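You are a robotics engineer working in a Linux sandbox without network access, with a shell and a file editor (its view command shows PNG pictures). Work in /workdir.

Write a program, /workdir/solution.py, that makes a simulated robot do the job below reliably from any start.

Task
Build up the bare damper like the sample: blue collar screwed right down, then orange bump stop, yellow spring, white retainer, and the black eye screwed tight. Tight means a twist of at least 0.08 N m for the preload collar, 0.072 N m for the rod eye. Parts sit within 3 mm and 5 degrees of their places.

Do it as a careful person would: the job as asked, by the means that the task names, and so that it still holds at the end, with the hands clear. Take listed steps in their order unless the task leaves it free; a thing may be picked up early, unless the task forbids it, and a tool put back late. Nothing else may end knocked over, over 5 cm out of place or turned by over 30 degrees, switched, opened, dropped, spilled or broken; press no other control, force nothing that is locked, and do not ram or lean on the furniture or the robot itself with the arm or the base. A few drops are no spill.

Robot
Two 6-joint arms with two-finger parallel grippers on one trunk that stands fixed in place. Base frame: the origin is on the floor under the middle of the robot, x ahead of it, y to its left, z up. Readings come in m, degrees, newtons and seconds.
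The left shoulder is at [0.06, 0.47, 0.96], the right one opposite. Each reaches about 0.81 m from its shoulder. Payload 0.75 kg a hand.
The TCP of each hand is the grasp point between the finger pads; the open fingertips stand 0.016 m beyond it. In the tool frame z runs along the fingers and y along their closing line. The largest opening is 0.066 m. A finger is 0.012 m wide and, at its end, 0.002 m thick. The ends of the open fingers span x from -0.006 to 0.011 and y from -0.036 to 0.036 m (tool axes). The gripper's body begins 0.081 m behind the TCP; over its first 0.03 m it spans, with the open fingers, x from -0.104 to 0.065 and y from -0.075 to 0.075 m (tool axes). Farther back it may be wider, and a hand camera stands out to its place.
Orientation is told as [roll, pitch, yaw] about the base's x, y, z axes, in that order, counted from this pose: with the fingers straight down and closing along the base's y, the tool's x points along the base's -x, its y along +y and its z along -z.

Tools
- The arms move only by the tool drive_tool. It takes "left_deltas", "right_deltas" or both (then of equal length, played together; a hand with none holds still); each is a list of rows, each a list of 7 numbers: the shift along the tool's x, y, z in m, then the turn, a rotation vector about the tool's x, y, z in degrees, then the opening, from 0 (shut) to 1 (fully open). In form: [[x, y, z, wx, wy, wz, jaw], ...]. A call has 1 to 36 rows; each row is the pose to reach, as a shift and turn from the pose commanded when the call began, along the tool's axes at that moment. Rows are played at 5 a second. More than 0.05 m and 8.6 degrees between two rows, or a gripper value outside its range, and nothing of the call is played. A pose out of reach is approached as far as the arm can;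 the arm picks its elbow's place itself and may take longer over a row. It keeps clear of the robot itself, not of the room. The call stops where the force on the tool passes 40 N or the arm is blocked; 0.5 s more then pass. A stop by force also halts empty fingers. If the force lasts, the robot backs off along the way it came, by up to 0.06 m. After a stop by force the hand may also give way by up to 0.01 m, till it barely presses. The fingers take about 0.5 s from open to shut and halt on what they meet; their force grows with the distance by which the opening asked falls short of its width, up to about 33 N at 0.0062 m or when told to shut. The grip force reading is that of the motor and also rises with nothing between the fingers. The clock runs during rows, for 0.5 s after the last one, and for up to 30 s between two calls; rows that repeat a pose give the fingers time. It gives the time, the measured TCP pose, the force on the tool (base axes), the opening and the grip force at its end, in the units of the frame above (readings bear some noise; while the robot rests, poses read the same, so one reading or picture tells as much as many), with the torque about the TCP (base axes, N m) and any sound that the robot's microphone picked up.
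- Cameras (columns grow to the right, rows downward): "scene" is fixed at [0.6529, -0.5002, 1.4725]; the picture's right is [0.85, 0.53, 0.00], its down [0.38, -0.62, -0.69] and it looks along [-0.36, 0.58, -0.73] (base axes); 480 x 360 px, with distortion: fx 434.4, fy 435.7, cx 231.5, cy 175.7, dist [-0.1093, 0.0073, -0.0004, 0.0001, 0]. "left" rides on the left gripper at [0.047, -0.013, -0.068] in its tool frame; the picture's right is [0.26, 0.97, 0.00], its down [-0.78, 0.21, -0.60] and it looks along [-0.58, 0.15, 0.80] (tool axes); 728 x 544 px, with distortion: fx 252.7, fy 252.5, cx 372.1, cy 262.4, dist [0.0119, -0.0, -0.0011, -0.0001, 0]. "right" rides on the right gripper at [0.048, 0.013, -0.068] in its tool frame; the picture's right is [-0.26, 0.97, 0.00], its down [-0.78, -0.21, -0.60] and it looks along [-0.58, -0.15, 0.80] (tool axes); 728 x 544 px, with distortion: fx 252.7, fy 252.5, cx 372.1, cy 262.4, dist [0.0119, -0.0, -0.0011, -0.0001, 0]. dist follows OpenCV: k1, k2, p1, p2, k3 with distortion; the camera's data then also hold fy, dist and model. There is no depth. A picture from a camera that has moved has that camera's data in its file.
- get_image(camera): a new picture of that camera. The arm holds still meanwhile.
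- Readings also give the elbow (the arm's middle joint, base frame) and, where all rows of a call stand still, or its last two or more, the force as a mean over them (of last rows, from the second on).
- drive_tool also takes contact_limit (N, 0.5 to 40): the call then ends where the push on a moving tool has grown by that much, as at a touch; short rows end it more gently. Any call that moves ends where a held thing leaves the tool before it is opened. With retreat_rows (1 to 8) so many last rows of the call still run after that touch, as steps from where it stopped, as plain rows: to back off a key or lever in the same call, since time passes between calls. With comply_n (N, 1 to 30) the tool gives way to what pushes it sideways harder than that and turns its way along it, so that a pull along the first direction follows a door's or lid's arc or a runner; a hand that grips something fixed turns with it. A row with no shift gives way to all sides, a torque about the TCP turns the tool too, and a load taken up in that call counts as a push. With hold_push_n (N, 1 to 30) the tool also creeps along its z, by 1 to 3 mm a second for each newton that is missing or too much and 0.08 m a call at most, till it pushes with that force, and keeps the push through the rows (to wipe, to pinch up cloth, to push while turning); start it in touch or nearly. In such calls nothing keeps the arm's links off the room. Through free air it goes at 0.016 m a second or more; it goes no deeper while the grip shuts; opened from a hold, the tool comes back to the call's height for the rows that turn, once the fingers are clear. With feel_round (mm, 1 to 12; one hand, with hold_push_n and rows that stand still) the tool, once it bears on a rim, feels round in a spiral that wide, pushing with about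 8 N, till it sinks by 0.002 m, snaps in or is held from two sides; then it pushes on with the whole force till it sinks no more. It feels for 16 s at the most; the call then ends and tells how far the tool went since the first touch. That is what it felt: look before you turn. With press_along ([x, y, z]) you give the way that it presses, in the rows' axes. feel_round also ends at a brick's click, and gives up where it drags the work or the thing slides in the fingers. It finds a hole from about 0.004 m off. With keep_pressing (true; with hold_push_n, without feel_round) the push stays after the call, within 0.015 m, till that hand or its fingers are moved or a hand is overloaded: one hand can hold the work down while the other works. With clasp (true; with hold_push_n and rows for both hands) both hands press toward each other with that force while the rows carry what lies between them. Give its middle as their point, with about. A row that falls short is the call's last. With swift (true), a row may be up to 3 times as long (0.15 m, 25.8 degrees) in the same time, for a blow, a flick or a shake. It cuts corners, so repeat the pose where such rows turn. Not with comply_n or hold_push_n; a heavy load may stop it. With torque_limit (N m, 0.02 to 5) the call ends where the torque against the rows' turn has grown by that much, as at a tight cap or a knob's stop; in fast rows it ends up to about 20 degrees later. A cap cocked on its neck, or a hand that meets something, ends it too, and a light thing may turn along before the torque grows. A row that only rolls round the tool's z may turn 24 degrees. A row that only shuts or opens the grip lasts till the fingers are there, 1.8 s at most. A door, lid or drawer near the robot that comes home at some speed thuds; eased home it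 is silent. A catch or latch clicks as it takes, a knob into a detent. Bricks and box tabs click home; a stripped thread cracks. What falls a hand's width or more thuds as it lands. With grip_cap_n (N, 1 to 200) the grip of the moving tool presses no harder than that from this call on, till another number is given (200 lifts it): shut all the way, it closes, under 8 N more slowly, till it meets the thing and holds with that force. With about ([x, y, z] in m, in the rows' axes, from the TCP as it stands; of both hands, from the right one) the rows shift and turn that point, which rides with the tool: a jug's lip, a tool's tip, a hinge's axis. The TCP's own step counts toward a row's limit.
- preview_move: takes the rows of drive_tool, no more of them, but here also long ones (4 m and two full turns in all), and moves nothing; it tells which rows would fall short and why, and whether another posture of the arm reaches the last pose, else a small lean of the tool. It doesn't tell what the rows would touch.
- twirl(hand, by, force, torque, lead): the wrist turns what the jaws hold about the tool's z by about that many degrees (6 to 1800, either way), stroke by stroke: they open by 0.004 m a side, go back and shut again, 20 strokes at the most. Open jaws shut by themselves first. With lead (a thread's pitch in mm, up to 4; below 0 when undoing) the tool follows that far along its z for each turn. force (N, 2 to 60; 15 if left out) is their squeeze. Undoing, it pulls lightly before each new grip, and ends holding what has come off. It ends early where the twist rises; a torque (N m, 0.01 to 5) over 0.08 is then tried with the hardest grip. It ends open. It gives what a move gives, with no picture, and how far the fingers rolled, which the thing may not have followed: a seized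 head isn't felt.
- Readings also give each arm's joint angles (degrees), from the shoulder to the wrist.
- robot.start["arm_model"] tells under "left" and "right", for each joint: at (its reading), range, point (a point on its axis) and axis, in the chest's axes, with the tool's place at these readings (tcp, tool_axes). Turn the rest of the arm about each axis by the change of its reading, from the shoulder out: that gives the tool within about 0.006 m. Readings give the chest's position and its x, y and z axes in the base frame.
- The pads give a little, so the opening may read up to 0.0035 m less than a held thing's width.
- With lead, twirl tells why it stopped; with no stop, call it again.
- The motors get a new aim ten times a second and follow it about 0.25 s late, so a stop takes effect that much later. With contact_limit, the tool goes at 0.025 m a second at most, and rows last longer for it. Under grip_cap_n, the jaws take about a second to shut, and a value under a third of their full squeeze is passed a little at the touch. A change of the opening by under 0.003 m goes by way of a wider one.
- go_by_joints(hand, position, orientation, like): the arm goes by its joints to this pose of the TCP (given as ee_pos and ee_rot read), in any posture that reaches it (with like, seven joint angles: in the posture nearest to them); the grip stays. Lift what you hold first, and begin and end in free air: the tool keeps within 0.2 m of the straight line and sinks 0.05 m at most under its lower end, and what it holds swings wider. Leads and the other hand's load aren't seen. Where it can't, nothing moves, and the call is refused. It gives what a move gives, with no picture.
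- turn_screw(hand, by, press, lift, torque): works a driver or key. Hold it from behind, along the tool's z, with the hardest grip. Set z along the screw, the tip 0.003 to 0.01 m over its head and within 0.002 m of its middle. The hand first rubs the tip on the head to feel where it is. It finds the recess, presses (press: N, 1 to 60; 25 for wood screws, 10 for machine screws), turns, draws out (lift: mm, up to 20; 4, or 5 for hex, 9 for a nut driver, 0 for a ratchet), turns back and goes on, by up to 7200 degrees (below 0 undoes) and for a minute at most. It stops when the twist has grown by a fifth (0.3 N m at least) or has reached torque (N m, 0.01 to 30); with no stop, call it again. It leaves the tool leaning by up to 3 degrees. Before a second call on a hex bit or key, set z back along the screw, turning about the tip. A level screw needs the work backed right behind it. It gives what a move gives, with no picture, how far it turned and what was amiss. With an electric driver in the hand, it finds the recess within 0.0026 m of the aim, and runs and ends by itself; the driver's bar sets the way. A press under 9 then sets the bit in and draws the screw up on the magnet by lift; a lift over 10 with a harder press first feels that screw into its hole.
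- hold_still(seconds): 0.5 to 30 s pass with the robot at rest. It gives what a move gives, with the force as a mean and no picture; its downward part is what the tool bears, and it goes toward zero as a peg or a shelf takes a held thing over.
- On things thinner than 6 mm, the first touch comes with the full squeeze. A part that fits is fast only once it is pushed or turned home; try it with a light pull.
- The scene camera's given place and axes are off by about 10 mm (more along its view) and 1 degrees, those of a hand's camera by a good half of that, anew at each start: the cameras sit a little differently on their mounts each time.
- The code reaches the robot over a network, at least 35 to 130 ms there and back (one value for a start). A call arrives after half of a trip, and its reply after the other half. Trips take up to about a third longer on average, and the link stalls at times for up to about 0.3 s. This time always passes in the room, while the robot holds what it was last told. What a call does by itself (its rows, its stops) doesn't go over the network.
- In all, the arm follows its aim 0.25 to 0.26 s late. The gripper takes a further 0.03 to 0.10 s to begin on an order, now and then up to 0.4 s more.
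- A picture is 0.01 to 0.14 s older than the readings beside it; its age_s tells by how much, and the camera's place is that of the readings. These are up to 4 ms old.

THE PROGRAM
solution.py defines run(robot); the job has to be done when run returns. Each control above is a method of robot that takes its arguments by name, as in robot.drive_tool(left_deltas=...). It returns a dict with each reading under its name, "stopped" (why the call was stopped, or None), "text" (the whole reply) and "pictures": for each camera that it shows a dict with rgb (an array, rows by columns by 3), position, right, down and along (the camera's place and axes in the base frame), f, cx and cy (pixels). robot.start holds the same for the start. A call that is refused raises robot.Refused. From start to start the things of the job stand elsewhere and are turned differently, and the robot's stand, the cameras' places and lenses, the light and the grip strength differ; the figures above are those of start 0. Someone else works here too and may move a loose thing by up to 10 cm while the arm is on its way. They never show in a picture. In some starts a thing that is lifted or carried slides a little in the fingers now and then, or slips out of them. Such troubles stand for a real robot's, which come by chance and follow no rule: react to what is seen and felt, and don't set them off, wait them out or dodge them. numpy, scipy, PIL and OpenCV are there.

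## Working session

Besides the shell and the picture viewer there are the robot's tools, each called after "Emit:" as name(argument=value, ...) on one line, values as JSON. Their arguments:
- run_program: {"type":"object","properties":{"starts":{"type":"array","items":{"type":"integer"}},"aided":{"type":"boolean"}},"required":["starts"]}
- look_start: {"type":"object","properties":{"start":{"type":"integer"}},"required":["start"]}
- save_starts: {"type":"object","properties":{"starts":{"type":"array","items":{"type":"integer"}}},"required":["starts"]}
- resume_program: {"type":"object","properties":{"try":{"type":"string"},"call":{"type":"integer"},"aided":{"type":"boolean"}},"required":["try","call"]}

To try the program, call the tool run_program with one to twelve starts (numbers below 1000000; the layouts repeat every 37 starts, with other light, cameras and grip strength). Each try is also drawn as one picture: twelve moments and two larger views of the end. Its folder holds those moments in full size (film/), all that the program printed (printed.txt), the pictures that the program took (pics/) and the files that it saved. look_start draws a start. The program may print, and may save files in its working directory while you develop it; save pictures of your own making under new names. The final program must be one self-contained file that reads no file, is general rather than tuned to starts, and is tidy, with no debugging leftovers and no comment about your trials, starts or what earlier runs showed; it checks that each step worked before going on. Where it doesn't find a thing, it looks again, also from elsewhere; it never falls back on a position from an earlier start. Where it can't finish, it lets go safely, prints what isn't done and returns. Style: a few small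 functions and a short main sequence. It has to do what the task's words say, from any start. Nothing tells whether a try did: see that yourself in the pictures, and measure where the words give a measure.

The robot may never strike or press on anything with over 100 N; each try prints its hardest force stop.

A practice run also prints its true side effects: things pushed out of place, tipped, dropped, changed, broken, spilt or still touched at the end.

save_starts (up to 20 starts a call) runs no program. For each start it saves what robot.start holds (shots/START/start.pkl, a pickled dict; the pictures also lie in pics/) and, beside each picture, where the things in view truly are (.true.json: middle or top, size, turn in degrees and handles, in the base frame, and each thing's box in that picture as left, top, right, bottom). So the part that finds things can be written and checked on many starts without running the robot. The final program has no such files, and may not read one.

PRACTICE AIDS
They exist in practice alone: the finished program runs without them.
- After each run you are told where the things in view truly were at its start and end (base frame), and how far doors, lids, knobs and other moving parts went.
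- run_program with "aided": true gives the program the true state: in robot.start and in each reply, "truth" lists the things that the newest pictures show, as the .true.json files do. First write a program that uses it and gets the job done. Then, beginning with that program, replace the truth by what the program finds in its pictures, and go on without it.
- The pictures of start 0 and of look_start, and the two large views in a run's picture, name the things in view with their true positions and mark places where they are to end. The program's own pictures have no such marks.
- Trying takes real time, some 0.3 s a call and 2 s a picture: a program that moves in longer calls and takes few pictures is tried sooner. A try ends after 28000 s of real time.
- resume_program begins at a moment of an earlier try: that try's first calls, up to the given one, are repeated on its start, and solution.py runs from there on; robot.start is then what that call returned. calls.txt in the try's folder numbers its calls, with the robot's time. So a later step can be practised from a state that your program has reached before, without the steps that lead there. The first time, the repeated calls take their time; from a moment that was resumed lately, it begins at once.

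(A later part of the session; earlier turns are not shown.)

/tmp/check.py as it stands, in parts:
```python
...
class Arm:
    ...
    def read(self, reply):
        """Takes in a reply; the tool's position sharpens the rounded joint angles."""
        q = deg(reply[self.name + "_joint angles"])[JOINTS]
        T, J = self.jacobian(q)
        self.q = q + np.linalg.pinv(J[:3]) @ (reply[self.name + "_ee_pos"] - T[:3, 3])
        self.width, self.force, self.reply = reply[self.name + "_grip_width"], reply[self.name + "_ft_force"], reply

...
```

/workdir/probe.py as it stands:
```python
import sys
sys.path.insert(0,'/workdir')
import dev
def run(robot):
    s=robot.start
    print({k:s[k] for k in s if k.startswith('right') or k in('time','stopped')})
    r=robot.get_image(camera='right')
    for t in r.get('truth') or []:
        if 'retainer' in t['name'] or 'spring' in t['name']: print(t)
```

Emit:
resume_program(try="047_start320", call=370, aided=true)

```text
start 320: the program ran to its end; ended at 740 s after 1 calls; force stops 0; side effects: dp perch is still touched; picture: runs/049_start320/film.png
truly, at the start (base frame, m): bump stop middle [0.353, 0.089, 0.756], turned 113.0 degrees; coil spring middle [0.483, 0.073, 0.787], turned 74.0 degrees; spring retainer middle [0.334, -0.091, 0.754], turned -169.0 degrees; preload collar middle [0.389, 0.026, 0.754], turned -133.0 degrees; rod eye middle [0.321, -0.223, 0.765], turned 22.0 degrees; wide model wheel middle [0.58, -0.24, 0.776], turned -90.0 degrees; narrow model wheel middle [0.575, -0.135, 0.771], turned -40.0 degrees; cooling head middle [0.41, -0.455, 0.764], turned -90.0 degrees; silencer middle [0.515, -0.428, 0.757], turned -90.0 degrees; wide model wheel middle [0.685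, -0.24, 0.776], turned -65.0 degrees; narrow model wheel middle [0.68, -0.135, 0.771], turned -15.0 degrees; cylinder liner middle [0.39, -0.525, 0.755], turned -90.0 degrees; model shock absorber middle [0.567, 0.05, 0.757], turned -90.0 degrees; wheel nut middle [0.565, 0.185, 0.78], turned -70.0 degrees; shock absorber rod middle [0.592, 0.05, 0.757], slid to -0.0 (shut 0.0, open 0.011)
truly, at the end (base frame, m): bump stop middle [0.435, -0.04, 0.844], turned 127.0 degrees; coil spring middle [0.436, -0.041, 0.833], turned 66.0 degrees; spring retainer middle [0.436, -0.038, 0.886], turned 155.0 degrees; preload collar middle [0.435, -0.04, 0.792], turned -60.0 degrees; rod eye middle [0.321, -0.223, 0.765], turned 22.0 degrees; narrow model wheel middle [0.575, -0.135, 0.771], turned -40.0 degrees; model shock absorber middle [0.567, 0.05, 0.757], turned -90.0 degrees; shock absorber rod middle [0.592, 0.05, 0.757], slid to -0.0 (shut 0.0, open 0.011); model shock absorber middle [0.567, 0.085, 0.757], turned -90.0 degrees; shock absorber rod middle [0.592, 0.085, 0.757], slid to -0.0 (shut 0.0, open 0.011); hub carrier middle [0.567, 0.139, 0.766], turned -120.0 degrees; wide model wheel middle [0.58, -0.24, 0.776], turned -90.0 degrees; tester switch middle [0.64, 0.11, 0.78], slid to 0.0 (shut 0.0, open 0.01); narrow model wheel middle [0.68, -0.135, 0.771], turned -15.0 degrees; hub carrier middle [0.568, 0.186, 0.766], turned -70.0 degrees; tester knob middle [0.67, 0.105, 0.782], turned to 45.0 degrees (shut 0.0, open 135.0)
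truly, parts that move: shock absorber rod slides from 0 (shut) to 11 (open) mm: -0 at the start, -0 to -0 on the way, -0 at the end; tester switch slides from 0 (shut) to 10 (open) mm: 0 at the start, 0 to 0 on the way, 0 at the end; tester knob turns from 0 (shut) to 135 (open) degrees: 45 at the start, 45 to 45 on the way, 45 at the end; servo arm turns from -70 (shut) to 70 (open) degrees: 20 at the start, 20 to 20 on the way, 20 at the end; top desk cabinet drawer slides from 0 (shut) to 315 (open) mm: 0 at the start, 0 to 0 on the way, 0 at the end
{'stopped': None, 'time': 740.4, 'right_ee_pos': [0.4364, -0.0398, 0.9], 'right_ee_rot': [1.8, -25.6, 46.6], 'right_ft_force': [11.2, 12.9, -1.4], 'right_mean force': [9.85, 13.6, -1.94], 'right_moment': [-0.07, 0.14, -0.06], 'right_grip_width': 0.0314, 'right_gripper_force': 19.7, 'right_joint angles': [48.5, 30.9, 0.0, 79.9, 1.4, 43.6, 0.7], 'right_elbow': [0.1949, -0.3186, 1.1857], "right joints allow a turn about the tool's z of": [170.0, -170.0]}
{'name': 'coil spring', 'centre': [0.436, -0.041, 0.833], 'size': [0.029, 0.029, 0.074], 'yaw': 66.0, 'tilt': 0, 'foot_top_z': [0.796, 0.87]}
{'name': 'spring retainer', 'centre': [0.436, -0.038, 0.886], 'size': [0.031, 0.031, 0.009], 'yaw': 155.0, 'tilt': 30, 'foot_top_z': [0.872, 0.899]}
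```

```bash
cd /workdir && cp final_045.py solution.py && md5sum solution.py && ls runs/049_start320 runs/049_start320/pics | head -20 && cat src/70_hold.py | sed -n 1,150p
```

```text
6a033bfb66312bbd5cf0f0db044842d0  solution.py
runs/049_start320:
calls.txt
film
film.png
pics
printed.txt
solution.py

runs/049_start320/pics:
417_right.json
417_right.png


# ---------------------------------------------------------------- a part in the hand

IN_HAND = [0.0012, 0.0003, 0.0012, 0.01, 0.01, 0.01]
SPOTS = np.mgrid[-5:5.1:0.25, -4:4.1:0.25].reshape(2, -1).T / 1000     # away from the camera, and across
SHOULDER = 0.118                                # where the rod's thread ends
SWAY = deg([0.7, 0, 0, 0, 0, 0])
PRESSED = 12                                    # newtons, more than the joints' friction alone shows
PITCH = 0.001                                   # of both threads
GENTLE, FIRM, HARD = 0.05, 0.2, 0.3             # torques that end a stroke: at a thread's end, and to tighten


class Hold:
    """A part between the fingers of an arm, and the work on the damper with it."""

    def __init__(self, calibration, arm, part, lean, yaws=(0,)):
        self.calibration, self.arm, self.part, self.lean, self.yaws = calibration, arm, part, lean, yaws
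        self.seat = inv(grasp(part, lean))      # the part's pose in the tool's frame
        self.foot, self.yaw = calibration.stand(0)[:3, 3], self.middle

    @property
    def middle(self):
        return self.yaws[len(self.yaws) // 2]

    @property
    def place(self):
        return self.arm.tool @ self.seat

    @property
    def height(self):
        return self.place[2, 3] - self.foot[2]

    @property
    def risen(self):
        """How much higher the part sits in the fingers than it was meant to."""
        return (grasp(self.part, self.lean) @ self.seat)[2, 3]

    def at(self, height, yaw=None, aside=(0, 0)):
        """The tool's pose for the part on the damper's axis."""
        return spot(self.foot, self.yaw if yaw is None else yaw, height) @ pose((*aside, 0)) @ inv(self.seat)

    def holds(self):
        return self.arm.jaw == 0 and abs(self.arm.width - self.part.width) < 0.003

    def feel(self):
        if not self.holds():
            raise Failed("it is not in the fingers")

    def look(self):
        """Follows any slide of the part in the fingers."""
        self.feel()
        view = View(self.arm)
        rise = slide(self.part, view, inv(self.seat) @ view.mount)
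        before = self.seat[:3, 3].copy()  # dev
        self.seat = self.seat @ pose(rise * (abs(rise) > 0.002) * UP)
        self.seat[1, 3] = 0
        self.seat[:3, 3] = fit_part(self.part, [(view, view.mount)], self.seat, IN_HAND, 0.0015, held=True)[:3, 3]
        print('  in hand', round(rise * 1000, 1), ((self.seat[:3, 3] - before) @ self.seat[:3, :3] * 1000).round(1), round(self.risen * 1000, 1), TRUTH(self.part, self.place))  # dev
        return view

    def sight(self, view):
        """Finds the damper's axis at the part's height anew; gives the damper's pose."""
        height = self.place[2, 3] - TABLE
        stand = self.calibration.sight(view, [(self.part.radius, height, height + self.part.height)])
        self.foot = carry(stand, (height - 0.012) * UP) - (height - 0.012) * UP
        return stand

    def lower(self, height, pace=0.004, **options):
        self.arm.move(self.at(height), pace, rest=2, **options)
        self.feel()

    def peck(self, top, aside):
        """Lines the part up just over a height and lets the shoulder alone lower it; True if it goes on."""
        arm, point = self.arm, self.seat[:3, 3]
        T, J = arm.jacobian(arm.q + arm.errors[:6])
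        way = J[:3, 1] + np.cross(J[3:, 1], T[:3, :3] @ point)
        entry = carry(self.at(top, aside=aside), point)
        arm.settle(entry + 0.005 * way / way[2], point, within=(0.0006, 0.002), tries=6)
        before = self.place[:3, 3]  # dev
        arm.lead[1:3] = 1, 0
        aim = np.r_[arm.aim[0], arm.aim_for(arm.q)[1:3], arm.aim[3:]]
        sink = self.height - top + 0.004
        for count in range(6):
            if arm.force[2] > PRESSED:
                break
            height, aim[1], sink = self.height, aim[1] - sink / way[2], 0.003
            arm.drive([(arm.aim + aim) / 2] + [aim] * 3, free=False)
            print('  peck', (aside * 1000).round(1), ((before - self.foot) @ turn(self.yaw * UP) * 1000).round(1), ((self.place[:3, 3] - self.foot) @ turn(self.yaw * UP) * 1000).round(1))  # dev
            if self.height < top - 0.0025:
                return True
            if count >= 2 and height - self.height < 0.0003:
                break
        return False

    def caught(self):
        """True if the rod keeps the part from following the arm from side to side; then that is where it is."""
        self.lower(ROD[2] - 0.007, free=False)
        aim, places = self.arm.aim, []
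        for way in (1, -1, 0):
            self.arm.drive([aim + way * SWAY] * 3, free=False)
            places.append(self.place[:3, 3])
        print('  sway', (norm((places[0] - places[1])[:2]) * 1000).round(1), ((np.mean(places, axis=0) - self.foot) @ turn(self.yaw * UP) * 1000).round(1), TRUTH(self.part))  # dev
        if norm((places[0] - places[1])[:2]) > 0.55 * SWAY[0] * norm((self.foot - self.arm.points[1])[:2]):
            return False
        self.seat[:3, 3] += (self.foot - np.mean(places, axis=0)) * [1, 1, 0] @ self.arm.tool[:3, :3]
        return True

    def slip_over(self, top):
        """Brings the part's hole over what ends at that height, each time trying the likeliest spot that is left."""
        odds, drift = np.exp(-0.5 * norm(SPOTS / (0.0016, 0.0012), axis=1) ** 2), np.zeros(2)
        for count in range(16):
            self.lower(top + 0.011, free=count == 0)
            if count % 2 == 0:
                self.sight(self.look())
            aside = SPOTS[odds.argmax()]
            if self.peck(top, aside - drift) and (top < ROD[2] or self.caught()):
                return
            landed = carry(inv(spot(self.foot, self.yaw)), self.place[:3, 3])[:2]
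            odds *= 1 - 0.75 * np.exp(-(norm(SPOTS - landed, axis=1) / 0.001) ** 4)
            drift += np.clip(landed - aside, -0.002, 0.002) / 2
        raise Failed("it does not go on")

    def swing(self, yaw, height, pace=7.5, **options):
        """Turns the hand about the damper's axis, by `pace` degrees a row; True if it met resistance."""
        start, last = self.height, self.yaw + (yaw_of(self.place) - self.yaw + np.pi) % (2 * np.pi) - np.pi
        steps = np.linspace(0, 1, int(abs(yaw - last) / deg(pace)) + 2)[1:]
        self.yaw = yaw
        poses = [self.at(start + (height - start) * min(1, 3 * s), last + s * (yaw - last)) for s in steps]
        return self.arm.follow(poses, **options)

    def let_go(self):
        self.arm.grip(2 * self.part.radius + 0.014)
        self.seat = inv(grasp(self.part, self.lean))

    def take(self, height, yaw):
        """Grips the part where it sits on the damper."""
        height -= 0.0015 * (self.part is COLLAR)
        self.swing(yaw, height + 0.001)
        self.arm.settle(self.foot + height * UP, self.seat[:3, 3], within=(0.0015, 0.0028))
        self.arm.grip(0)

    def stroke(self, by, push, pace, torque):
        """Turns the part clockwise by up to an angle; gives the angle and whether it met that torque."""
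        start = self.yaw
        stopped = self.swing(max(self.yaws[0], start - by), self.height - push, pace, free=False, torque_limit=torque)
        angle = (start - yaw_of(self.place) + 1) % (2 * np.pi) - 1
        self.yaw = start - angle
        return angle, stopped
```

```bash
cd /workdir && cat src/50_parts.py
```

```text
# ---------------------------------------------------------------- finding the parts

class Part:
    """A loose part. Its frame has the origin in the middle of its foot and z along its axis."""

    def __init__(self, name, rings, bore, seat, tips, hold, thread=0):
        self.name, self.rings, self.bore = name, np.array(rings) / 1000, bore / 1000
        self.radius, self.height = self.rings[:, 0].max(), self.rings[:, 2].max()
        self.width = 2 * self.radius - 0.0007   # what the opening reads when it is held
        self.seat = seat / 1000                 # its foot over the table when it is in place
        self.tips = tips / 1000                 # the lowest fingertip over its foot when it is picked up
        self.hold = hold / 1000                 # from the fingertips back to the middle of the grip
        self.thread = thread / 1000             # how far it is screwed down


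COLLAR = Part("blue collar", [(16.8, 0, 8.6)], bore=11.2, seat=36.7, tips=1.5, hold=3.5, thread=4.3)
STOP = Part("orange bump stop", [(7.9, 0, 12)], bore=3.2, seat=88, tips=2.5, hold=4.5)
SPRING = Part("yellow spring", [(14.4, 2, 72)], bore=12, seat=45.7, tips=48, hold=10)
RETAINER = Part("white retainer", [(11.5, 1, 5.5), (15.8, 5.5, 9)], bore=3.3, seat=114.3, tips=1.5, hold=4)
EYE = Part("black rod eye", [(6.9, 0, 16), (6.9, 16, 30)], bore=3, seat=124, tips=5, hold=5, thread=4.2)
HEAD = Part("eye's flat head", [(6.9, 0, 15.5)], bore=0, seat=137.5, tips=5, hold=5)
PARTS = [COLLAR, STOP, SPRING, RETAINER, EYE]
GRID = np.moveaxis(np.mgrid[0.18:0.66:0.001, -0.42:0.40:0.001], 0, -1)


def likeness(part, colour):
    """From 0 to 1, how well colours (the table's white being 1, 1, 1) fit a part."""
    r, g, b = np.moveaxis(colour, -1, 0)
    orange = (r - g) / (r + g + 0.1)
    value = {COLLAR: lambda: ((b - r) / (b + r + 0.1) - 0.15) / 0.15,
             STOP: lambda: (orange - 0.12) / 0.08,
             SPRING: lambda: np.minimum((g - b) / (g + b + 0.1) - 0.06, 0.35 - 1.5 * orange) / 0.1,
             RETAINER: lambda: np.minimum(b - 0.4, 0.3 - abs(r - b)) / 0.15,
             EYE: lambda: np.minimum(0.55 - np.maximum(r, b), 0.25 - abs(r - b)) / 0.15}[part]()
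    value = np.clip(value, 0, 1).astype(np.float32)
    return cv2.morphologyEx(value, cv2.MORPH_CLOSE, np.ones((9, 9))) if part is SPRING else value


def outline(part, eye):
    """The edges of a part's outline seen from the eye (in its frame), each with the part on its left."""
    edges, facing = [], np.arctan2(eye[1], eye[0])
    for radius, low, high in part.rings:
        half = np.arccos(min(1, radius / norm(eye[:2])))
        near, far = np.linspace(-half, half, 18)[1:-1], np.linspace(half, 2 * np.pi - half, 22)[1:-1]
        edges.append(flanks(radius, low, high, eye, int(np.clip((high - low) * 800, 4, 20))))
        for height, above in ((low, -1), (high, 1)):
            behind = (eye[2] - height) * above > 0
            way = above if behind else -above
            edges.append(circle(radius, height, facing + (far if behind else near)) * [1, 1, 1, way, way, way])
    edges = np.vstack(edges)
    points = edges[:, :3]
    beyond = ~hidden(points, eye, part.rings) & ~hidden(points, 2 * points - eye, part.rings)
    return edges[beyond]


def spring_shape(view, camera, within):
    """A picture of the spring with the gaps between its coils filled, for a spring about where it is expected."""
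    r, g, b = np.moveaxis(view.colour, -1, 0)
    near, filled = np.zeros((2,) + r.shape, np.uint8)
    around = np.vstack([circle(SPRING.radius + within, height, np.arange(16) * np.pi / 8)[:, :3]
                        for height in (-within, SPRING.height + within)])
    cv2.fillConvexPoly(near, cv2.convexHull(view.pixels(around, camera).round().astype(np.int32)), 1)
    labels, _ = ndimage.label(near & view.free() & (g - b > 0.27 * (g + b + 0.1)) & (r - g < 0.21 * (r + g + 0.1)),
                              np.ones((3, 3)))
    sizes = np.bincount(labels.ravel())[1:]
    if sizes.sum() > 0.03 * near.sum():
        wire = np.isin(labels, 1 + np.flatnonzero(sizes > 0.15 * sizes.max()))
        cv2.fillConvexPoly(filled, cv2.convexHull(cv2.findNonZero(wire.astype(np.uint8))), 1)
    return filled.astype(np.float32)


def agreement(part, view, camera):
    """From 0 to 1, how much the view looks as if the part were there; None where it would not show."""
    edges = outline(part, camera[:3, 3])
    pixels = view.pixels(edges[:, :3], camera)
    middle, free = view.pixels(part.height / 2 * UP, camera), view.free()
    own = likeness(part, view.colour)
    inner = middle + 0.7 * (pixels - middle)
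    outer = pixels + unit(pixels - middle) * 0.004 * view.focus / norm(camera[:3, 3])
    shows = np.minimum(sample(free, inner[None], 0), sample(free, outer[None], 0))[0] > 0.99
    if shows.mean() < 0.3:
        return None
    inside, outside = (sample(own, p[None, shows]).mean() for p in (inner, outer))
    if part is RETAINER:
        grey, hole = view.colour.mean(axis=2), view.pixels(part.height * UP, camera)
        darkest = np.nanmin(sample(grey, hole + np.mgrid[-2:3, -2:3].T, 1))
        return inside * np.clip(3 * (1 - darkest / np.median(sample(grey, inner[None, shows]))), 0, 1)
    return inside * (1 - outside)


def candidates(part, top):
    """The likeliest places of a part in a top view, with their scores."""
    def mean(image, inner, outer):
        return cv2.filter2D(image, -1, band(int(outer) + 1, inner, outer), borderType=cv2.BORDER_CONSTANT)

    radius, bore, table = 1000 * part.radius, 1000 * part.bore, likeness(RETAINER, top)
    if part is RETAINER:
        grey = top.mean(axis=2)
        face = mean(grey, bore + 2, radius - 2)
        rough = np.sqrt(abs(mean(grey ** 2, bore + 2, radius - 2) - face ** 2))
        scores = np.clip(2.5 * (face - mean(grey, 0, bore - 1) - 3 * rough) / (face + 0.1), 0, 1)
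        scores *= mean(table, bore + 2, radius + 8) ** 2
    else:
        scores = mean(likeness(part, top), 0 if part in (SPRING, EYE) else bore + 0.5, radius)
        scores *= (0.1 + 0.9 * mean(table, radius + 3, radius + 10)) ** (1 if part is SPRING else 2)
    for _ in range(5):
        best = np.unravel_index(scores.argmax(), scores.shape)
        yield GRID[best], scores[best]
        scores[norm(GRID - GRID[best], axis=2) < 0.01] = 0


def rank_places(part, views, top, stands):
    """Places where the part may stand, best first, with how well the top view and the single views bear it out."""
    ranked = []
    for (x, y), score in candidates(part, top):
        place = pose((x, y, TABLE))
        votes = [agreement(part, view, inv(place) @ view.camera) for view in views
                 if not any(hidden(np.array([[x - a, y - b, part.height / 2]]), view.camera[:3, 3] - (a, b, TABLE),
                                   [(BUILT[0], 0, BUILT[2])])[0] for a, b, _ in stands)]
        votes = [vote for vote in votes if vote is not None and np.isfinite(vote)]
        if votes and norm(stands[:, :2] - (x, y), axis=1).min() > 0.03:
            ranked.append((max(score, 0) ** 0.5 * np.percentile(votes, 45), place))
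    return sorted(ranked, key=lambda entry: -entry[0])


def part_edges(part, eye):
    edges = outline(part, eye)
    if part is EYE:
        return edges[edges[:, 2] < part.rings[0, 2] - 0.001]
    if part is SPRING:
        return edges
    return np.r_[edges, circle(part.bore, part.height, np.arange(20) * np.pi / 10) * [1, 1, 1, -1, -1, -1]]


def all_edges(part, eye):
    """The same with the near rim of a flat top, which lies within the outline."""
    rim = circle(part.radius, part.height, np.arctan2(eye[1], eye[0]) + np.linspace(-1.2, 1.2, 18))
    return part_edges(part, eye) if part in (SPRING, EYE) else np.r_[part_edges(part, eye), rim]


def contrast(part, view, camera, within):
    """A function that tells how well the part's colour ends at its edges, for a camera pose and shifts in pixels."""
    grey = view.colour.mean(axis=2)
    own = {RETAINER: lambda: grey, EYE: lambda: -np.log(np.clip(grey, 0.15, 0.7)),
           SPRING: lambda: spring_shape(view, camera, within)}.get(part, lambda: likeness(part, view.colour))()
    own = cv2.GaussianBlur(np.where(view.free(), own, np.nan), (3, 3), 0)

    def scores(camera, shifts=np.zeros((1, 2))):
        edges = part_edges(part, camera[:3, 3])
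        pixels, normals = edge_pixels(view, camera, edges)
        inside, outside = (sample(own, pixels + k * normals + shifts[:, None]) for k in (2, -2))
        steps = np.nan_to_num(inside - outside)
        if part is RETAINER:                    # its rim is faint; its hole is darker than both sides
            rim, hole = np.split(steps, [-20], axis=1)
            steps = np.c_[np.minimum(abs(rim), 0.05), np.minimum(hole, np.roll(hole, 10, axis=1)).clip(-0.03, 0.5)]
        return np.minimum(steps, 0.6) if part is EYE else steps, normals

    return scores


def best_shift(part, view, camera, within):
    """The rays, in the part's frame, to where it is expected and to where its outline lies on its colour."""
    size = min(int(within * view.focus[0] / norm(camera[:3, 3])), 45)
    shifts = np.mgrid[-size:size + 1, -size:size + 1].reshape(2, -1).T
    steps, _ = contrast(part, view, camera, within)(camera, shifts)
    middle = view.pixels(part.height / 2 * UP, camera)
    return view.rays(np.array([middle, middle + shifts[steps.sum(axis=1).argmax()]])) @ camera[:3, :3].T


def slide(part, view, camera):
    """How far a held part lies higher on its axis than expected."""
    scores, rises = contrast(part, view, camera, 0.02), np.arange(-2.2 * part.hold, 0.007, 0.0005)
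    seen = (scores(pose(-rise * UP) @ camera) for rise in rises)
    support = [steps[0] @ abs(normals[:, 1]) for steps, normals in seen]
    return rises[np.argmax(np.where(abs(rises) < 0.0016, 1.3, 1) * support + 1e-3 * (abs(rises) < 0.0003))]


def fit_part(part, sights, guess, spread, within, held=False):
    """The part's pose that fits its edges best.

    `sights` pairs views with their cameras' poses, in the same frame as `guess`. `spread` tells how far the
    guess may be off along and about that frame's axes; `within` how far it is sought for in the last view.
    """
    def placed(x):
        return pose(guess[:3, 3] + x[:3], turn(x[3:]) @ guess[:3, :3])

    def residuals(x, found, scale):
        terms = [soften(misfit(view, inv(placed(x)) @ camera, edges), scale) * edges[:, 7]
                 for (view, camera), edges in zip(sights, found)]
        return np.concatenate(terms + [x / spread])

    view, camera = sights[-1]
    own = inv(guess) @ camera
    before, after = (guess[:3, :3] @ ray for ray in best_shift(part, view, own, within))
    distance, across = norm(own[:3, 3] - part.height / 2 * UP), np.eye(3) - np.outer(after, after)
    weights = np.diag(1e-4 / np.array(spread[:3]))
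    x = np.r_[np.linalg.lstsq(np.r_[across, weights], np.r_[-distance * across @ before, 0, 0, 0])[0], 0, 0, 0]
    images = [(spring_shape(view, inv(placed(x)) @ camera, 0.004) if part is SPRING else view.colour, view.free(held))
              for view, camera in sights]
    for reach in (4, 3, 2, 1.5):
        cameras = [inv(placed(x)) @ camera for _, camera in sights]
        found = [find_edges(view, camera, all_edges(part, camera[:3, 3]), reach, *image)
                 for (view, _), camera, image in zip(sights, cameras, images)]
        x = refine(lambda x: residuals(x, found, reach / 4), x, spread)
    return placed(x)


def height_on_rod(part, view, camera):
    """The height of a part's foot on the damper: where its rims lie on the strongest edges of the view."""
    own = spring_shape(view, pose(-part.seat * UP) @ camera, 0.01) if part is SPRING else likeness(part, view.colour)
    image = np.dstack([own] if part in (SPRING, STOP) else [own, view.colour])
    image = cv2.GaussianBlur(np.where(view.free()[..., None], image, np.nan), (0, 0), 1.2)

    def support(height):
        seen = pose(-height * UP) @ camera
        edges = all_edges(part, seen[:3, 3])
        pixels, normals = edge_pixels(view, seen, edges[norm(edges[:, :2], axis=1) > part.bore + 0.001])
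        change = np.diff(sample(image, pixels + np.multiply.outer((-1.5, 1.5), normals)), axis=0)
        return np.nansum(np.sqrt(abs(change.reshape(len(pixels), -1))) * abs(normals[:, 1:]))

    return max(np.arange(part.seat - 0.003, ROD[2] if part is STOP else part.seat + 0.012, 0.00025), key=support)
```

View /workdir/runs/049_start320/pics/417_right.png

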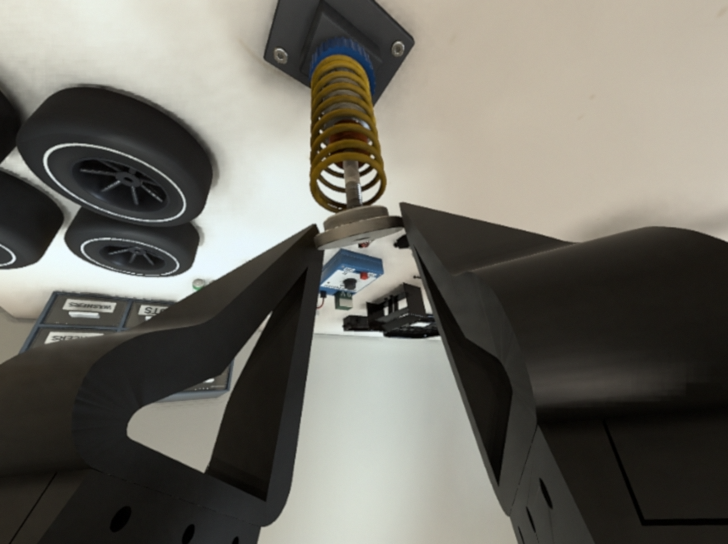

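```bash
cd /workdir && ls runs/048_start320 && cat runs/048_start320/dbg.txt | cut -c1-170 | sed -n '/checkpoint.*spring/,/checkpoint.*retainer/p' | head -60; sed -n 150,230p src/70_hold.py; cat src/80_job.py | sed -n 1,140p
```

```text
calls.txt
ck_survey.pkl
dbg.txt
film
film.png
log.pkl
looks.pkl
pics
printed.txt
solution.py

    def screw(self, left):
        """Turns the part down by about so far: till two gentle strokes in a row stop, then three times firmly."""
        tight, stopped = 0, False
        for count in range(60):
            if tight < 2:
                by = deg(60) if stopped or left < 0 else np.pi
                angle, stopped = self.stroke(by, 0.003 if count < 3 else 0.001, 7.5, GENTLE)
            else:
                angle, stopped = self.stroke(deg(50), 0, 3, FIRM)
            left -= PITCH * angle / (2 * np.pi)
            tight = tight + 1 if stopped or (tight >= 2 and left < 0.001) else 0
            print('  stroke', count, tight, ((self.place[:3, 3] - self.foot) * 1000).round(1), round(np.degrees(angle)), round(left * 1000, 1), self.arm.width, 'stop' * stopped, TRUTH(self.part))  # dev
            if tight == 5:
                return
            if left < -0.004:
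                break
            self.let_go()
            self.take(self.part.seat + max(0, left), self.yaws[-1])
            self.feel()
        raise Failed("it does not get tight")

    def sweep(self):
        """Works round the eye's head from one end of the hand's range; True after two strokes on its flats."""
        yaw, strokes = self.yaws[-1], 0
        while strokes < 2 and yaw > self.yaws[0] + deg(12):
            self.take(HEAD.seat, yaw)
            flat = 0.005 < self.arm.width < 0.012
            before, width = TRUTH(EYE), self.arm.width  # dev
            self.stroke(deg(25), 0.001, 3, HARD)
            print('  head', width, self.arm.width, round(np.degrees(self.yaw)), 'stop' * bool(self.arm.reply['stopped']), before, TRUTH(EYE))  # dev
            yaw, strokes = self.yaw if flat else yaw - deg(25), strokes + flat
            self.let_go()
        return strokes == 2

    def work_past(self, height, times):
        """Presses the part down to a height, twisting it to and fro so that it comes off any edge that it hangs on."""
        for count in range(10):
            yaw = np.clip(self.middle + deg(30) * (-1) ** count, self.yaws[0], self.yaws[-1])
            extra = 0.001 * count * (self.height > height)
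            self.swing(yaw, min(self.height, height) - 0.004 - extra, free=False)
            self.feel()
            print('  twist', ((self.place[:3, 3] - self.foot) * 1000).round(1), self.arm.reply[self.arm.name + '_ft_force'], TRUTH(self.part), TRUTH(SPRING))  # dev
            times -= self.height < height
            if not times:
                return True
        return False

    def lead_down(self, height):
        """Leads the part from a height on the damper down to its seat; False if it is felt to hang on the way."""
        part = self.part
        if part is RETAINER:
            return self.work_past(part.seat + 0.0017, 2 if height > SHOULDER else 6)
        if part is STOP and self.height > SHOULDER - 0.004 and not self.work_past(SHOULDER - 0.004, 1):
            return False
        if part is SPRING:
            self.lower(part.seat + 0.009, free=False)
            self.sight(self.look())
            self.arm.settle(self.foot + (part.seat + 0.004) * UP, self.seat[:3, 3], (0.0006, 0.003), 5, free=False)
        self.lower(min(self.height, part.seat + part.thread) - 0.001, free=False)
        print('  down', ((self.place[:3, 3] - self.foot) * 1000).round(1), TRUTH(part))  # dev
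        if part.thread:
            self.screw(min(height - part.seat, part.thread))
        return True

    def seen_height(self):
        view = View(self.arm)
        return height_on_rod(self.part, view, inv(self.sight(view)) @ view.camera)

    def regrip(self, height):
        """Takes hold of the part again where it is seen to lie on the damper."""
        self.take(height, self.middle)
        self.feel()
        self.seat = self.seat @ pose((height - self.height) * UP)

    def work_home(self, height):
        """Brings the part down from a height, lets go, and sees that it sits on its seat."""
        for _ in range(4):
            down = self.lead_down(height)
            felt = self.height  # dev
            self.let_go()


# ---------------------------------------------------------------- the job

SURVEY = [((0.30, 0.20, 1.02), (0, -15, -20)), ((0.28, 0.10, 1.00), (0, -20, 5)), ((0.36, 0.06, 0.97), (0, -10, 45)),
          ((0.34, 0.00, 0.98), (0, -5, -55)), ((0.42, 0.10, 0.97), (15, 10, -45)), ((0.45, 0.12, 0.98), (0, -15, -100)),
          ((0.50, 0.20, 0.98), (0, -20, -140)), ((0.32, 0.22, 0.96), (0, -35, -55))]      # for the left arm
VARIED = [((0, 0, 0), 0), ((-0.03, 0.03, 0), 15), ((0.02, -0.03, 0), -15)]              # shifts and turns of those
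CLEAR = 0.175                                   # height over the table at which things may pass anywhere
ATTEMPTS = 6
ON_TABLE = [0.01, 0.01, 0.001, 1e-4, 1e-4, 1e-4]


def mirrored(arm, position, angles):
    return pose(np.multiply(position, [1, arm.side, 1]), attitude(*np.multiply(angles, [arm.side, 1, arm.side])))


class Bench:
    """What is known of the arms and of the things on the table."""

    def __init__(self, robot):
        self.arms = [Arm(robot, "right"), Arm(robot, "left")]
        self.places, self.clutter, self.bare = {}, np.zeros((0, 4)), []
        self.mounted, self.brought, self.misses, self.tours = [], None, [], 0

    def park(self, arm):
        home = mirrored(arm, (0.25, 0.38, 1.05), (0, 0, 0))
        if norm(gap(home, arm.tool)[:3]) > 0.05:
            arm.move(home, pace=0.045)

    def use(self, arm):
        self.park(self.arms[arm is self.arms[0]])

    def look_round(self):
        """Pictures of the table from both hands, each time from somewhat other places."""
        shift, spin = VARIED[self.tours % len(VARIED)]
        self.tours, views = self.tours + 1, []
        for arm in self.arms:
            self.use(arm)
            for position, angles in SURVEY:
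                station = mirrored(arm, np.add(position, shift), np.add(angles, (0, 0, spin)))
                arm.move(arm.drawn_in(station), pace=0.045, jaw=OPENING, rest=4)
                views.append(View(arm))
        return views

    def survey(self):
        """Finds the errors of the arms, the two stands and the parts."""
        for _ in VARIED:
            with suppress(Failed):
                views = self.look_round()
                self.calibration = Calibration(self.arms, views)
                self.calibration.place_stands(*find_stands(views, GRID, top_view(views, GRID, 0.006)))
                return self.take_stock(views)
        raise Failed("the damper and the sample were not both found")

    def take_stock(self, views):
        """Finds the parts that are still loose, what else stands in the hands' way, and where the table is bare."""
        top, self.places = top_view(views, GRID, 0.009), {}
        for part in PARTS[len(self.mounted):]:
            for score, place in rank_places(part, views, top, self.calibration.stands)[:1]:
                print('  stock', part.name, round(score, 2), TRUTH(part, place))  # dev
                if score > 0.42:
                    self.places[part] = place[:3, 3]
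        cells = GRID[::8, ::8][(cv2.blur(top[..., 0], (5, 5)) < 0.5)[::8, ::8] & (top[::8, ::8, 0] > 0)]
        for x, y, radius, _ in self.posts(clutter=False):
            cells = cells[norm(cells - (x, y), axis=1) > radius + 0.008]
        self.clutter = np.c_[cells, np.tile([0.006, 0.055], (len(cells), 1))]
        bare = cv2.blur(likeness(RETAINER, top), (70, 70), borderType=cv2.BORDER_CONSTANT) > 0.93
        self.bare = GRID[::40, ::40][bare[::40, ::40]]

    @property
    def foot(self):
        """The middle of the damper's stand, on the table."""
        return self.calibration.stand(0)[:3, 3]

    def posts(self, without=None, damper=True, clutter=True):
        """What stands on the table, as rows of x, y, radius and top."""
        rows = [(*place[:2], part.radius + 0.001, part.height) for part, place in self.places.items()
                if part is not without]
        for k in range(not damper, 2):
            shapes = [(0.044, 0.008), (BLOCK[0], BLOCK[2]), (CAP[0], BODY[2]), (ROD[0], ROD[2])]
            shapes += [(radius, top) for radius, _, top in self.calibration.covers[k]]
            rows += [(*self.calibration.stands[k, :2], *shape) for shape in shapes]
        return np.vstack([rows] + [self.clutter] * clutter)

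    def plan(self, part, place):
        """The cheapest way to bring a part from a place to the damper: its cost, the hold, the yaw at the table."""
        best = np.inf, None, None
        for arm, lean in itertools.product(self.arms, LEANS):
            yaws = mount_yaws(arm, part, self.foot, lean, self.posts(part, damper=False))
            cost, yaw = mount_cost(part, yaws) + abs(lean - LEANS[0]) / 12, None
            if cost < best[0] and place is not None:
                extra, yaw = best_pick(arm, part, place, lean, self.posts(part), self.misses)
                cost += extra
            if cost < best[0]:
                best = cost, Hold(self.calibration, arm, part, lean, yaws), yaw
        return best

    def set_out(self, part):
        """If a part stands awkwardly for the hand that is to mount it, first sets it down in the open."""
        place, posts = self.places[part], self.posts(part)
        direct = self.plan(part, place)[0]
        if direct < 2:
            return
        picks = [(*best_pick(arm, part, place, lean, posts, self.misses), arm, lean)
                 for arm in self.arms for lean in LEANS]
        cost, yaw, arm, lean = min(picks, key=lambda pick: pick[0] + abs(pick[3] - LEANS[0]) / 40)
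        spots = [np.r_[xy, TABLE] for xy in self.bare if (norm(posts[:, :2] - xy, axis=1) - posts[:, 2]).min() > 0.04]
        for free in sorted(spots, key=lambda free: norm(free - self.foot * [0.7, 1, 1]))[:25]:
            extra, free_yaw = best_pick(arm, part, free, lean, posts)
            if extra < 1 and cost + extra + 1 + self.plan(part, free)[0] < min(direct, cost + 5):
                print(part.name, 'set out', round(direct, 2), round(cost, 2), arm.name, lean, free)  # dev
                held = Hold(self.calibration, arm, part, lean)
                self.bring(held, yaw, lambda: self.put_down(held, spot(free, free_yaw)))
                self.withdraw(arm)
                self.places[part] = free
                return

    def travel(self, arm, T, below=0.02, **options):
        """Goes to a pose over all things; `below` is how far the load hangs under the TCP."""
        height = TABLE + CLEAR + below
        for end in (arm.tool, T):
            arm.move(arm.drawn_in(pose(max(0, height - end[2, 3]) * UP) @ end), **options)
        arm.move(T, rest=3, **options)

    def withdraw(self, arm):
        """Opens the fingers and lifts the hand straight up."""
        for _ in range(3):
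            with suppress(Failed):
                if arm.jaw == 0:
                    arm.grip(arm.width + 0.016)
                rise = TABLE + CLEAR + 0.02 - arm.tool[2, 3]
                if rise > 0.01:
                    arm.move(arm.drawn_in(pose(rise * UP) @ arm.tool), pace=0.015, free=False)
                return

    def pick(self, held, yaw):
        """Goes down on a part, looking at it on the way, and grips it. Gives the pose in which it stood."""
        arm, part, hold = held.arm, held.part, inv(held.seat)
        place, views = pose(self.places[part]), []
```

```bash
cd /workdir && sed -n 230,260p src/70_hold.py; grep -n "" runs/048_start320/dbg.txt | cut -c1-170 | tail -75 | head -50; python3 - <<'E'
import glob,re,numpy as np
first=[];tilts=[]
for f in sorted(glob.glob('runs/0[34]*_start*/dbg.txt')):
    run=f.split('/')[1]
    if int(run[:3])<36: continue
    L=open(f).read().split('\n')
    for i,l in enumerate(L):
        if l.startswith('  sway') and i+1<len(L) and L[i+1].startswith('  twist'):
            seq=[];j=i+1
            while L[j].startswith('  twist'):
                seq.append(float(re.findall(r'-?[\d.]+',L[j])[2]));j+=1
            t=re.search(r' t(\d+)',l)
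            print(run,'sway',l.split()[1],'tilt',t and t.group(1),seq,'|',L[j][:60])
E
```

```text
            self.let_go()
            height = self.seen_height()
            print('  seen', down, round((height - self.part.seat) * 1000, 1), round((felt - self.part.seat) * 1000, 1), TRUTH(self.part))  # dev
            if down and height < self.part.seat + 0.002:
                return
            self.regrip(height)
        raise Failed("it does not come down to its seat")
47:orange bump stop plan 0.67 right 25 126 [-26. 124.]
48:  place [1.] E[-3.1  0.2 -0.5] t0/0
49:  place [1. 1.] E[-3.2  0.1 -0.5] t0/0
50:  place [1. 1. 1.] E[-3.2  0.1 -0.5] t0/0
51:  grip [ 0.2  0.1  1.1  7.2 -3.3  6.1] 0.0153
52:  in hand 0.6 [ 0.9 -0.4 -0.2] 0.9 E[-3.8  0.8 -0.2] t1/0
53:  in hand 1.1 [ 1.1  0.2 -0. ] 0.9 E[-2.9  2.6 -0.7] t1/0
54:  peck [0. 0.] [  0.3   0.2 139.5] [ -0.8   0.  130.9]
55:  sway 0.5 [ -0.4   0.  125.7] T[435 -40 883] y43 t0
56:  twist [ -0.2   1.2 112.1] [-8.0, -7.7, -0.4] T[435 -40 869] y73 t0 T[483  73 787] y74 t0
57:  down [-0.5  0.6 90.4] T[435 -40 847] y73 t0
58:  seen True -1.3 2.4 T[435 -40 844] y73 t0
59:yellow spring plan 0.64 left 25 -43 [-89. -19.]
60:  place [0.99] E[-3.5  1.8 -0.9] t0/0
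61:  place [0.99 0.98] E[-3.5  1.9 -0.7] t0/0
62:  place [0.99 0.98 0.88] E[-3.7  2.  -0.4] t0/0
63:  grip [  1.2  -0.9   1.6 -10.8  -6.6  -1.8] 0.0288
64:  in hand 1.0 [-0.1  0.7  0.6] 2.2 E[-3.9  2.5 -0.1] t0/0
65:  in hand 0.0 [-0.9 -0.2  1.7] 3.9 E[-4.9  1.7  1. ] t0/0
66:  in hand -1.0 [ 0.6  0.2 -1.2] 2.7 E[-3.3  1.7 -0.1] t0/0
67:  peck [0. 0.] [  0.4   0.  104.6] [ 0.6 -0.4 97.8]
68:  peck [0. 0.] [  0.4   0.  104.6] [-1.2 -0.6 91.2]
69:  in hand -1.0 [ 0.5 -0.6 -2. ] 0.7 E[-3.1  1.8 -1.8] t0/0
70:  down [ 0.5 -1.6 47.1] T[436 -41 836] y64 t0
71:  seen True 0.8 1.4 T[436 -41 833] y64 t0
72:white retainer plan 0.33 right 25 85 [-26. 124.]
73:  place [1.] E[-2.9  1.1  0.2] t0/0
74:  place [1.   0.73] E[-2.8  1.4 -0.7] t0/0
75:  place [1.   0.73 0.86] E[-2.9  1.2 -0.2] t0/0
76:  grip [-0.6  0.3 -0.2  9.9 -4.  -1.9] 0.0315
77:  in hand 0.2 [-0.8 -0.1  0.7] 0.6 E[-3.1  1.  -0.6] t1/1
78:  in hand 0.2 [ 0.4 -0.1 -0.3] 0.3 E[-3.7  1.7 -0.7] t0/0
79:  peck [0. 0.] [  0.2   1.4 140.3] [  0.    1.4 133.5]
80:  peck [0. 0.] [  0.2   1.4 140.3] [  0.1   1.3 133.5]
81:  peck [0. 0.] [  0.2   1.4 140.3] [  1.4   1.  133.1]
82:  peck [0. 0.] [  0.2   1.4 140.3] [  1.5   1.  133.1]
83:  peck [-0.8 -0.5] [ -0.4  -0.7 137.4] [ -1.    0.5 129.5]
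84:  sway 0.3 [ -0.3   0.1 126.3] T[435 -40 881] y156 t3
85:  twist [  0.1   0.6 116.6] [-13.2, -13.6, 3.3] T[435 -40 872] y-174 t1 T[436 -40 833] y67 t0
86:  twist [  0.3  -0.  114.1] [-12.6, -17.0, 4.2] T[435 -40 869] y126 t0 T[436 -40 833] y51 t0
87:  twist [ -0.   1. 114.] [-11.9, -12.2, 3.8] T[435 -40 869] y-174 t0 T[435 -39 833] y67 t0
88:  seen True -0.5 -0.3 T[435 -40 869] y-174 t0
89:black rod eye plan 0.5 right 25 89 [-26. 124.]
90:  place [0.92] E[-2.3  2.3 -1.2] t0/0
91:  place [0.92 0.77] E[-2.3  2.5 -1.6] t0/0
92:  place [0.92 0.77 0.7 ] E[-2.4  2.2 -0.8] t0/0
93:  grip [-0.7 -0.5 -0.3  8.3 -7.3  6.8] 0.0138
94:  in hand 1.5 [ 0.1 -0.5  1.8] 1.5 E[-1.9  1.4 -0.6] t2/0
95:  in hand -1.0 [ 0.1  0.5 -0.5] 1.0 E[-3.2  2.6 -1.3] t1/0
96:  peck [0. 0.] [  0.4  -0.6 140. ] [ -0.8  -0.  130.5]
036_start87 sway 1.2 tilt 0 [107.5] |   down [ 0.5  0.1 87.3] T[478  -3 844] y78 t0
036_start87 sway 0.2 tilt 2 [120.2, 116.2, 117.7, 117.6, 117.7, 114.8, 115.2] |   seen True -0.8 0.9 T[477  -4 870] y138 t0
036_start88 sway 0.2 tilt 1 [109.5] |   down [ 0.5 -0.  88.3] T[435 -40 846] y-69 t1
036_start88 sway 0.9 tilt 0 [114.6, 114.7] |   seen True -0.3 0.4 T[435 -40 869] y-20 t0
036_start89 sway 1.0 tilt 0 [116.9, 114.9, 108.9] |   down [ 0.2  0.9 89.4] T[435 -40 848] y79 t1
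036_start89 sway 1.1 tilt 1 [114.9, 114.8] |   seen True 0.5 0.5 T[435 -40 869] y-179 t0
036_start90 sway 0.8 tilt 0 [114.3, 113.2] |   down [ 0.4  0.  89.8] T[485 -40 847] y-128 t1
036_start90 sway 0.8 tilt 1 [115.5, 114.0] |   seen True 0.5 -0.3 T[485 -40 869] y65 t0
036_start91 sway 0.4 tilt 1 [112.3] |   down [ 0.2 -0.5 87.7] T[477  68 844] y-82 t0
036_start91 sway 0.4 tilt 1 [119.4, 114.5, 114.6] |   seen True 0.0 0.3 T[477  67 869] y-112 t0
036_start92 sway 1.0 tilt 1 [109.5] |   down [ 0.3  0.2 92. ] T[485 -40 849] y82 t1
036_start92 sway 1.1 tilt 1 [114.2, 114.1] |   seen True 0.0 -0.2 T[485 -40 869] y-44 t0
036_start93 sway 0.4 tilt 0 [111.2] |   down [ 0.1  0.4 88.7] T[435 -40 846] y-158 t0
036_start93 sway 0.3 tilt 1 [114.2, 114.5] |   seen True 0.0 0.2 T[435 -40 870] y-99 t0
036_start94 sway 0.5 tilt 1 [114.4, 110.6] |   down [ 1.1  0.2 90.6] T[ 435 -140  847] y6 t1
036_start94 sway 0.9 tilt 1 [119.1, 119.0, 118.8, 118.0, 114.7, 114.8] |   seen True 0.3 0.5 T[ 435 -140  870] y46 t0
037_start100 sway 0.7 tilt 1 [113.8] |   down [ 0.4 -0.5 88.5] T[485 -40 845] y-58 t1
037_start100 sway 1.2 tilt 0 [119.2, 117.1, 117.2, 117.2, 117.4, 117.2, 117.4, 117.1, 114.5, 114.5] |   seen True 0.3 0.2 T[485 -40 869] y-13 t0
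037_start101 sway 0.8 tilt 1 [108.9] |   down [ 0.4  0.4 87.8] T[435  60 844] y151 t1
037_start101 sway 0.7 tilt 1 [113.9, 114.0] |   seen True -0.3 -0.3 T[435  60 869] y-89 t0
037_start87 sway 0.9 tilt 1 [110.8] |   down [ 0.1 -0.2 87.4] T[477  -4 844] y77 t1
037_start87 sway 0.5 tilt 2 [114.0, 113.6] |   seen True -0.8 -0.7 T[477  -4 869] y131 t0
037_start95 sway 1.2 tilt 1 [109.1] |   down [-0.1  0.1 88.3] T[485 -90 845] y76 t1
037_start95 sway 1.1 tilt 0 [114.2, 114.3] |   seen True 0.5 -0.0 T[485 -90 870] y-151 t0
037_start96 sway 0.5 tilt 1 [114.2, 111.5] |   down [ 0.1  0.5 89.8] T[477  -4 847] y-77 t1
037_start96 sway 0.9 tilt 1 [119.2, 114.7, 114.1] |   seen True 0.3 -0.2 T[477  -4 869] y-136 t0
037_start98 sway 0.7 tilt 0 [111.5] |   down [ 0.1  0.4 89.1] T[435 -40 846] y127 t1
037_start98 sway 1.2 tilt 0 [119.3, 114.7, 114.6] |   seen True 0.0 0.3 T[435 -40 869] y-175 t0
037_start99 sway 0.5 tilt 0 [110.1] |   down [-0.1 -0.1 88. ] T[485 -40 845] y24 t0
037_start99 sway 1.1 tilt 0 [114.2, 114.6] |   seen True 0.3 0.3 T[485 -40 870] y42 t0
042_start211 sway 1.2 tilt 0 [112.9] |   down [ 0.1 -0.6 87.1] T[485 -40 844] y-56 t0
042_start211 sway 0.5 tilt 1 [119.4, 114.2, 114.7] |   seen True -0.3 0.4 T[485 -40 870] y47 t0
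043_start102 sway 1.0 tilt 0 [111.5] |   down [-0.6 -0.3 90.2] T[435  60 846] y-121 t0
043_start102 sway 1.2 tilt 2 [119.3, 117.5, 117.6, 114.7, 114.8] |   seen True 0.3 0.5 T[435  60 870] y34 t0
043_start103 sway 0.5 tilt 1 [111.4] |   down [ 1.1 -0.  92. ] T[477  -3 849] y-34 t1
043_start103 sway 0.6 tilt 1 [114.6, 114.6] |   seen True 0.0 0.3 T[478  -3 870] y-160 t0
043_start104 sway 1.1 tilt 0 [110.7] |   down [-0.  -0.9 94.6] T[435  10 851] y104 t1
043_start104 sway 0.7 tilt 0 [119.9, 119.3, 114.9, 114.8] |   seen True 0.5 0.5 T[435  10 870] y31 t0
043_start105 sway 0.6 tilt 0 [109.5] |   down [-0.   0.2 88. ] T[ 535 -140  845] y-22 t0
043_start105 sway 1.1 tilt 0 [114.9, 114.5] |   seen True 0.3 0.2 T[ 535 -140  869] y-132 t0
043_start106 sway 0.7 tilt 2 [109.7] |   down [ 0.6  0.4 89.2] T[435  60 846] y94 t2
043_start106 sway 0.8 tilt 1 [115.0, 114.9] |   seen True 0.3 0.6 T[435  60 869] y171 t0
043_start107 sway 1.1 tilt 1 [116.8, 117.3, 117.1, 117.2, 117.2, 117.1, 117.2, 103.8] |   down [ 1.9  0.9 89.4] T[ 435 -140  846] y-169 t0
043_start107 sway 0.9 tilt 2 [114.8, 114.7] |   seen True -0.3 0.4 T[ 435 -140  869] y10 t0
043_start108 sway 0.4 tilt 0 [110.3] |   down [ 0.1  0.7 87.7] T[ 435 -140  845] y-64 t0
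043_start108 sway 0.6 tilt 1 [119.0, 114.2, 114.1] |   seen True -1.0 -0.2 T[ 435 -140  869] y101 t0
043_start109 sway 0.5 tilt 1 [109.4] |   down [ 0.2 -0.2 87.6] T[485 -90 844] y-83 t0
043_start109 sway 0.6 tilt 1 [114.4, 114.5] |   seen True 0.3 0.2 T[485 -90 869] y-138 t0
044_start110 sway 0.8 tilt 1 [117.0, 117.0, 117.0, 109.1] |   down [ 1.2  0.3 88.7] T[ 435 -140  845] y-129 t0
044_start110 sway 0.9 tilt 0 [114.6, 114.9] |   seen True 0.5 0.6 T[ 435 -140  869] y111 t0
044_start111 sway 1.3 tilt 0 [109.1] |   down [ 0.   0.6 91.1] T[477  -3 848] y-55 t0
044_start111 sway 0.7 tilt 1 [119.2, 114.6, 114.4] |   seen True -0.5 0.1 T[477  -4 869] y-57 t0
044_start112 sway 0.9 tilt 0 [117.5, 108.3] |   down [ 0.6  0.4 89.5] T[435 -40 846] y36 t0
044_start112 sway 1.0 tilt 0 [119.4, 114.7, 114.2] |   seen True -0.8 -0.1 T[435 -40 869] y102 t0
044_start113 sway 0.8 tilt 1 [110.0] |   down [ 0.2  0.2 86.8] T[485  10 844] y-13 t0
044_start113 sway 1.1 tilt 0 [118.9, 114.4, 114.0] |   seen True 0.0 -0.3 T[485  10 869] y45 t0
044_start114 sway 0.3 tilt 0 [110.2] |   down [-0.   0.1 87.3] T[435 -90 844] y-1 t0
044_start114 sway 1.5 tilt 0 [114.1, 114.2] |   seen True 0.3 -0.1 T[435 -90 870] y67 t0
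044_start115 sway 1.0 tilt 1 [110.7] |   down [-0.8  0.8 87.8] T[435 -90 845] y121 t0
044_start115 sway 0.4 tilt 0 [114.9, 115.1] |   seen True 0.3 0.8 T[435 -90 869] y46 t0
044_start116 sway 0.3 tilt 0 [108.2] |   down [  0.1  -0.9 100. ] T[435 -90 858] y108 t0
044_start116 sway 1.0 tilt 0 [114.3, 114.4] |   seen True -0.3 0.1 T[435 -90 870] y-16 t0
044_start117 sway 1.2 tilt 0 [111.7] |   down [ 0.2 -0.8 89.5] T[ 485 -140  847] y-112 t0
044_start117 sway 0.8 tilt 1 [114.6, 114.4] |   seen True -0.3 0.1 T[ 485 -140  869] y99 t0
048_start320 sway 0.5 tilt 0 [112.1] |   down [-0.5  0.6 90.4] T[435 -40 847] y73 t0
048_start320 sway 0.3 tilt 3 [116.6, 114.1, 114.0] |   seen True -0.5 -0.3 T[435 -40 869] y-174 t0
```

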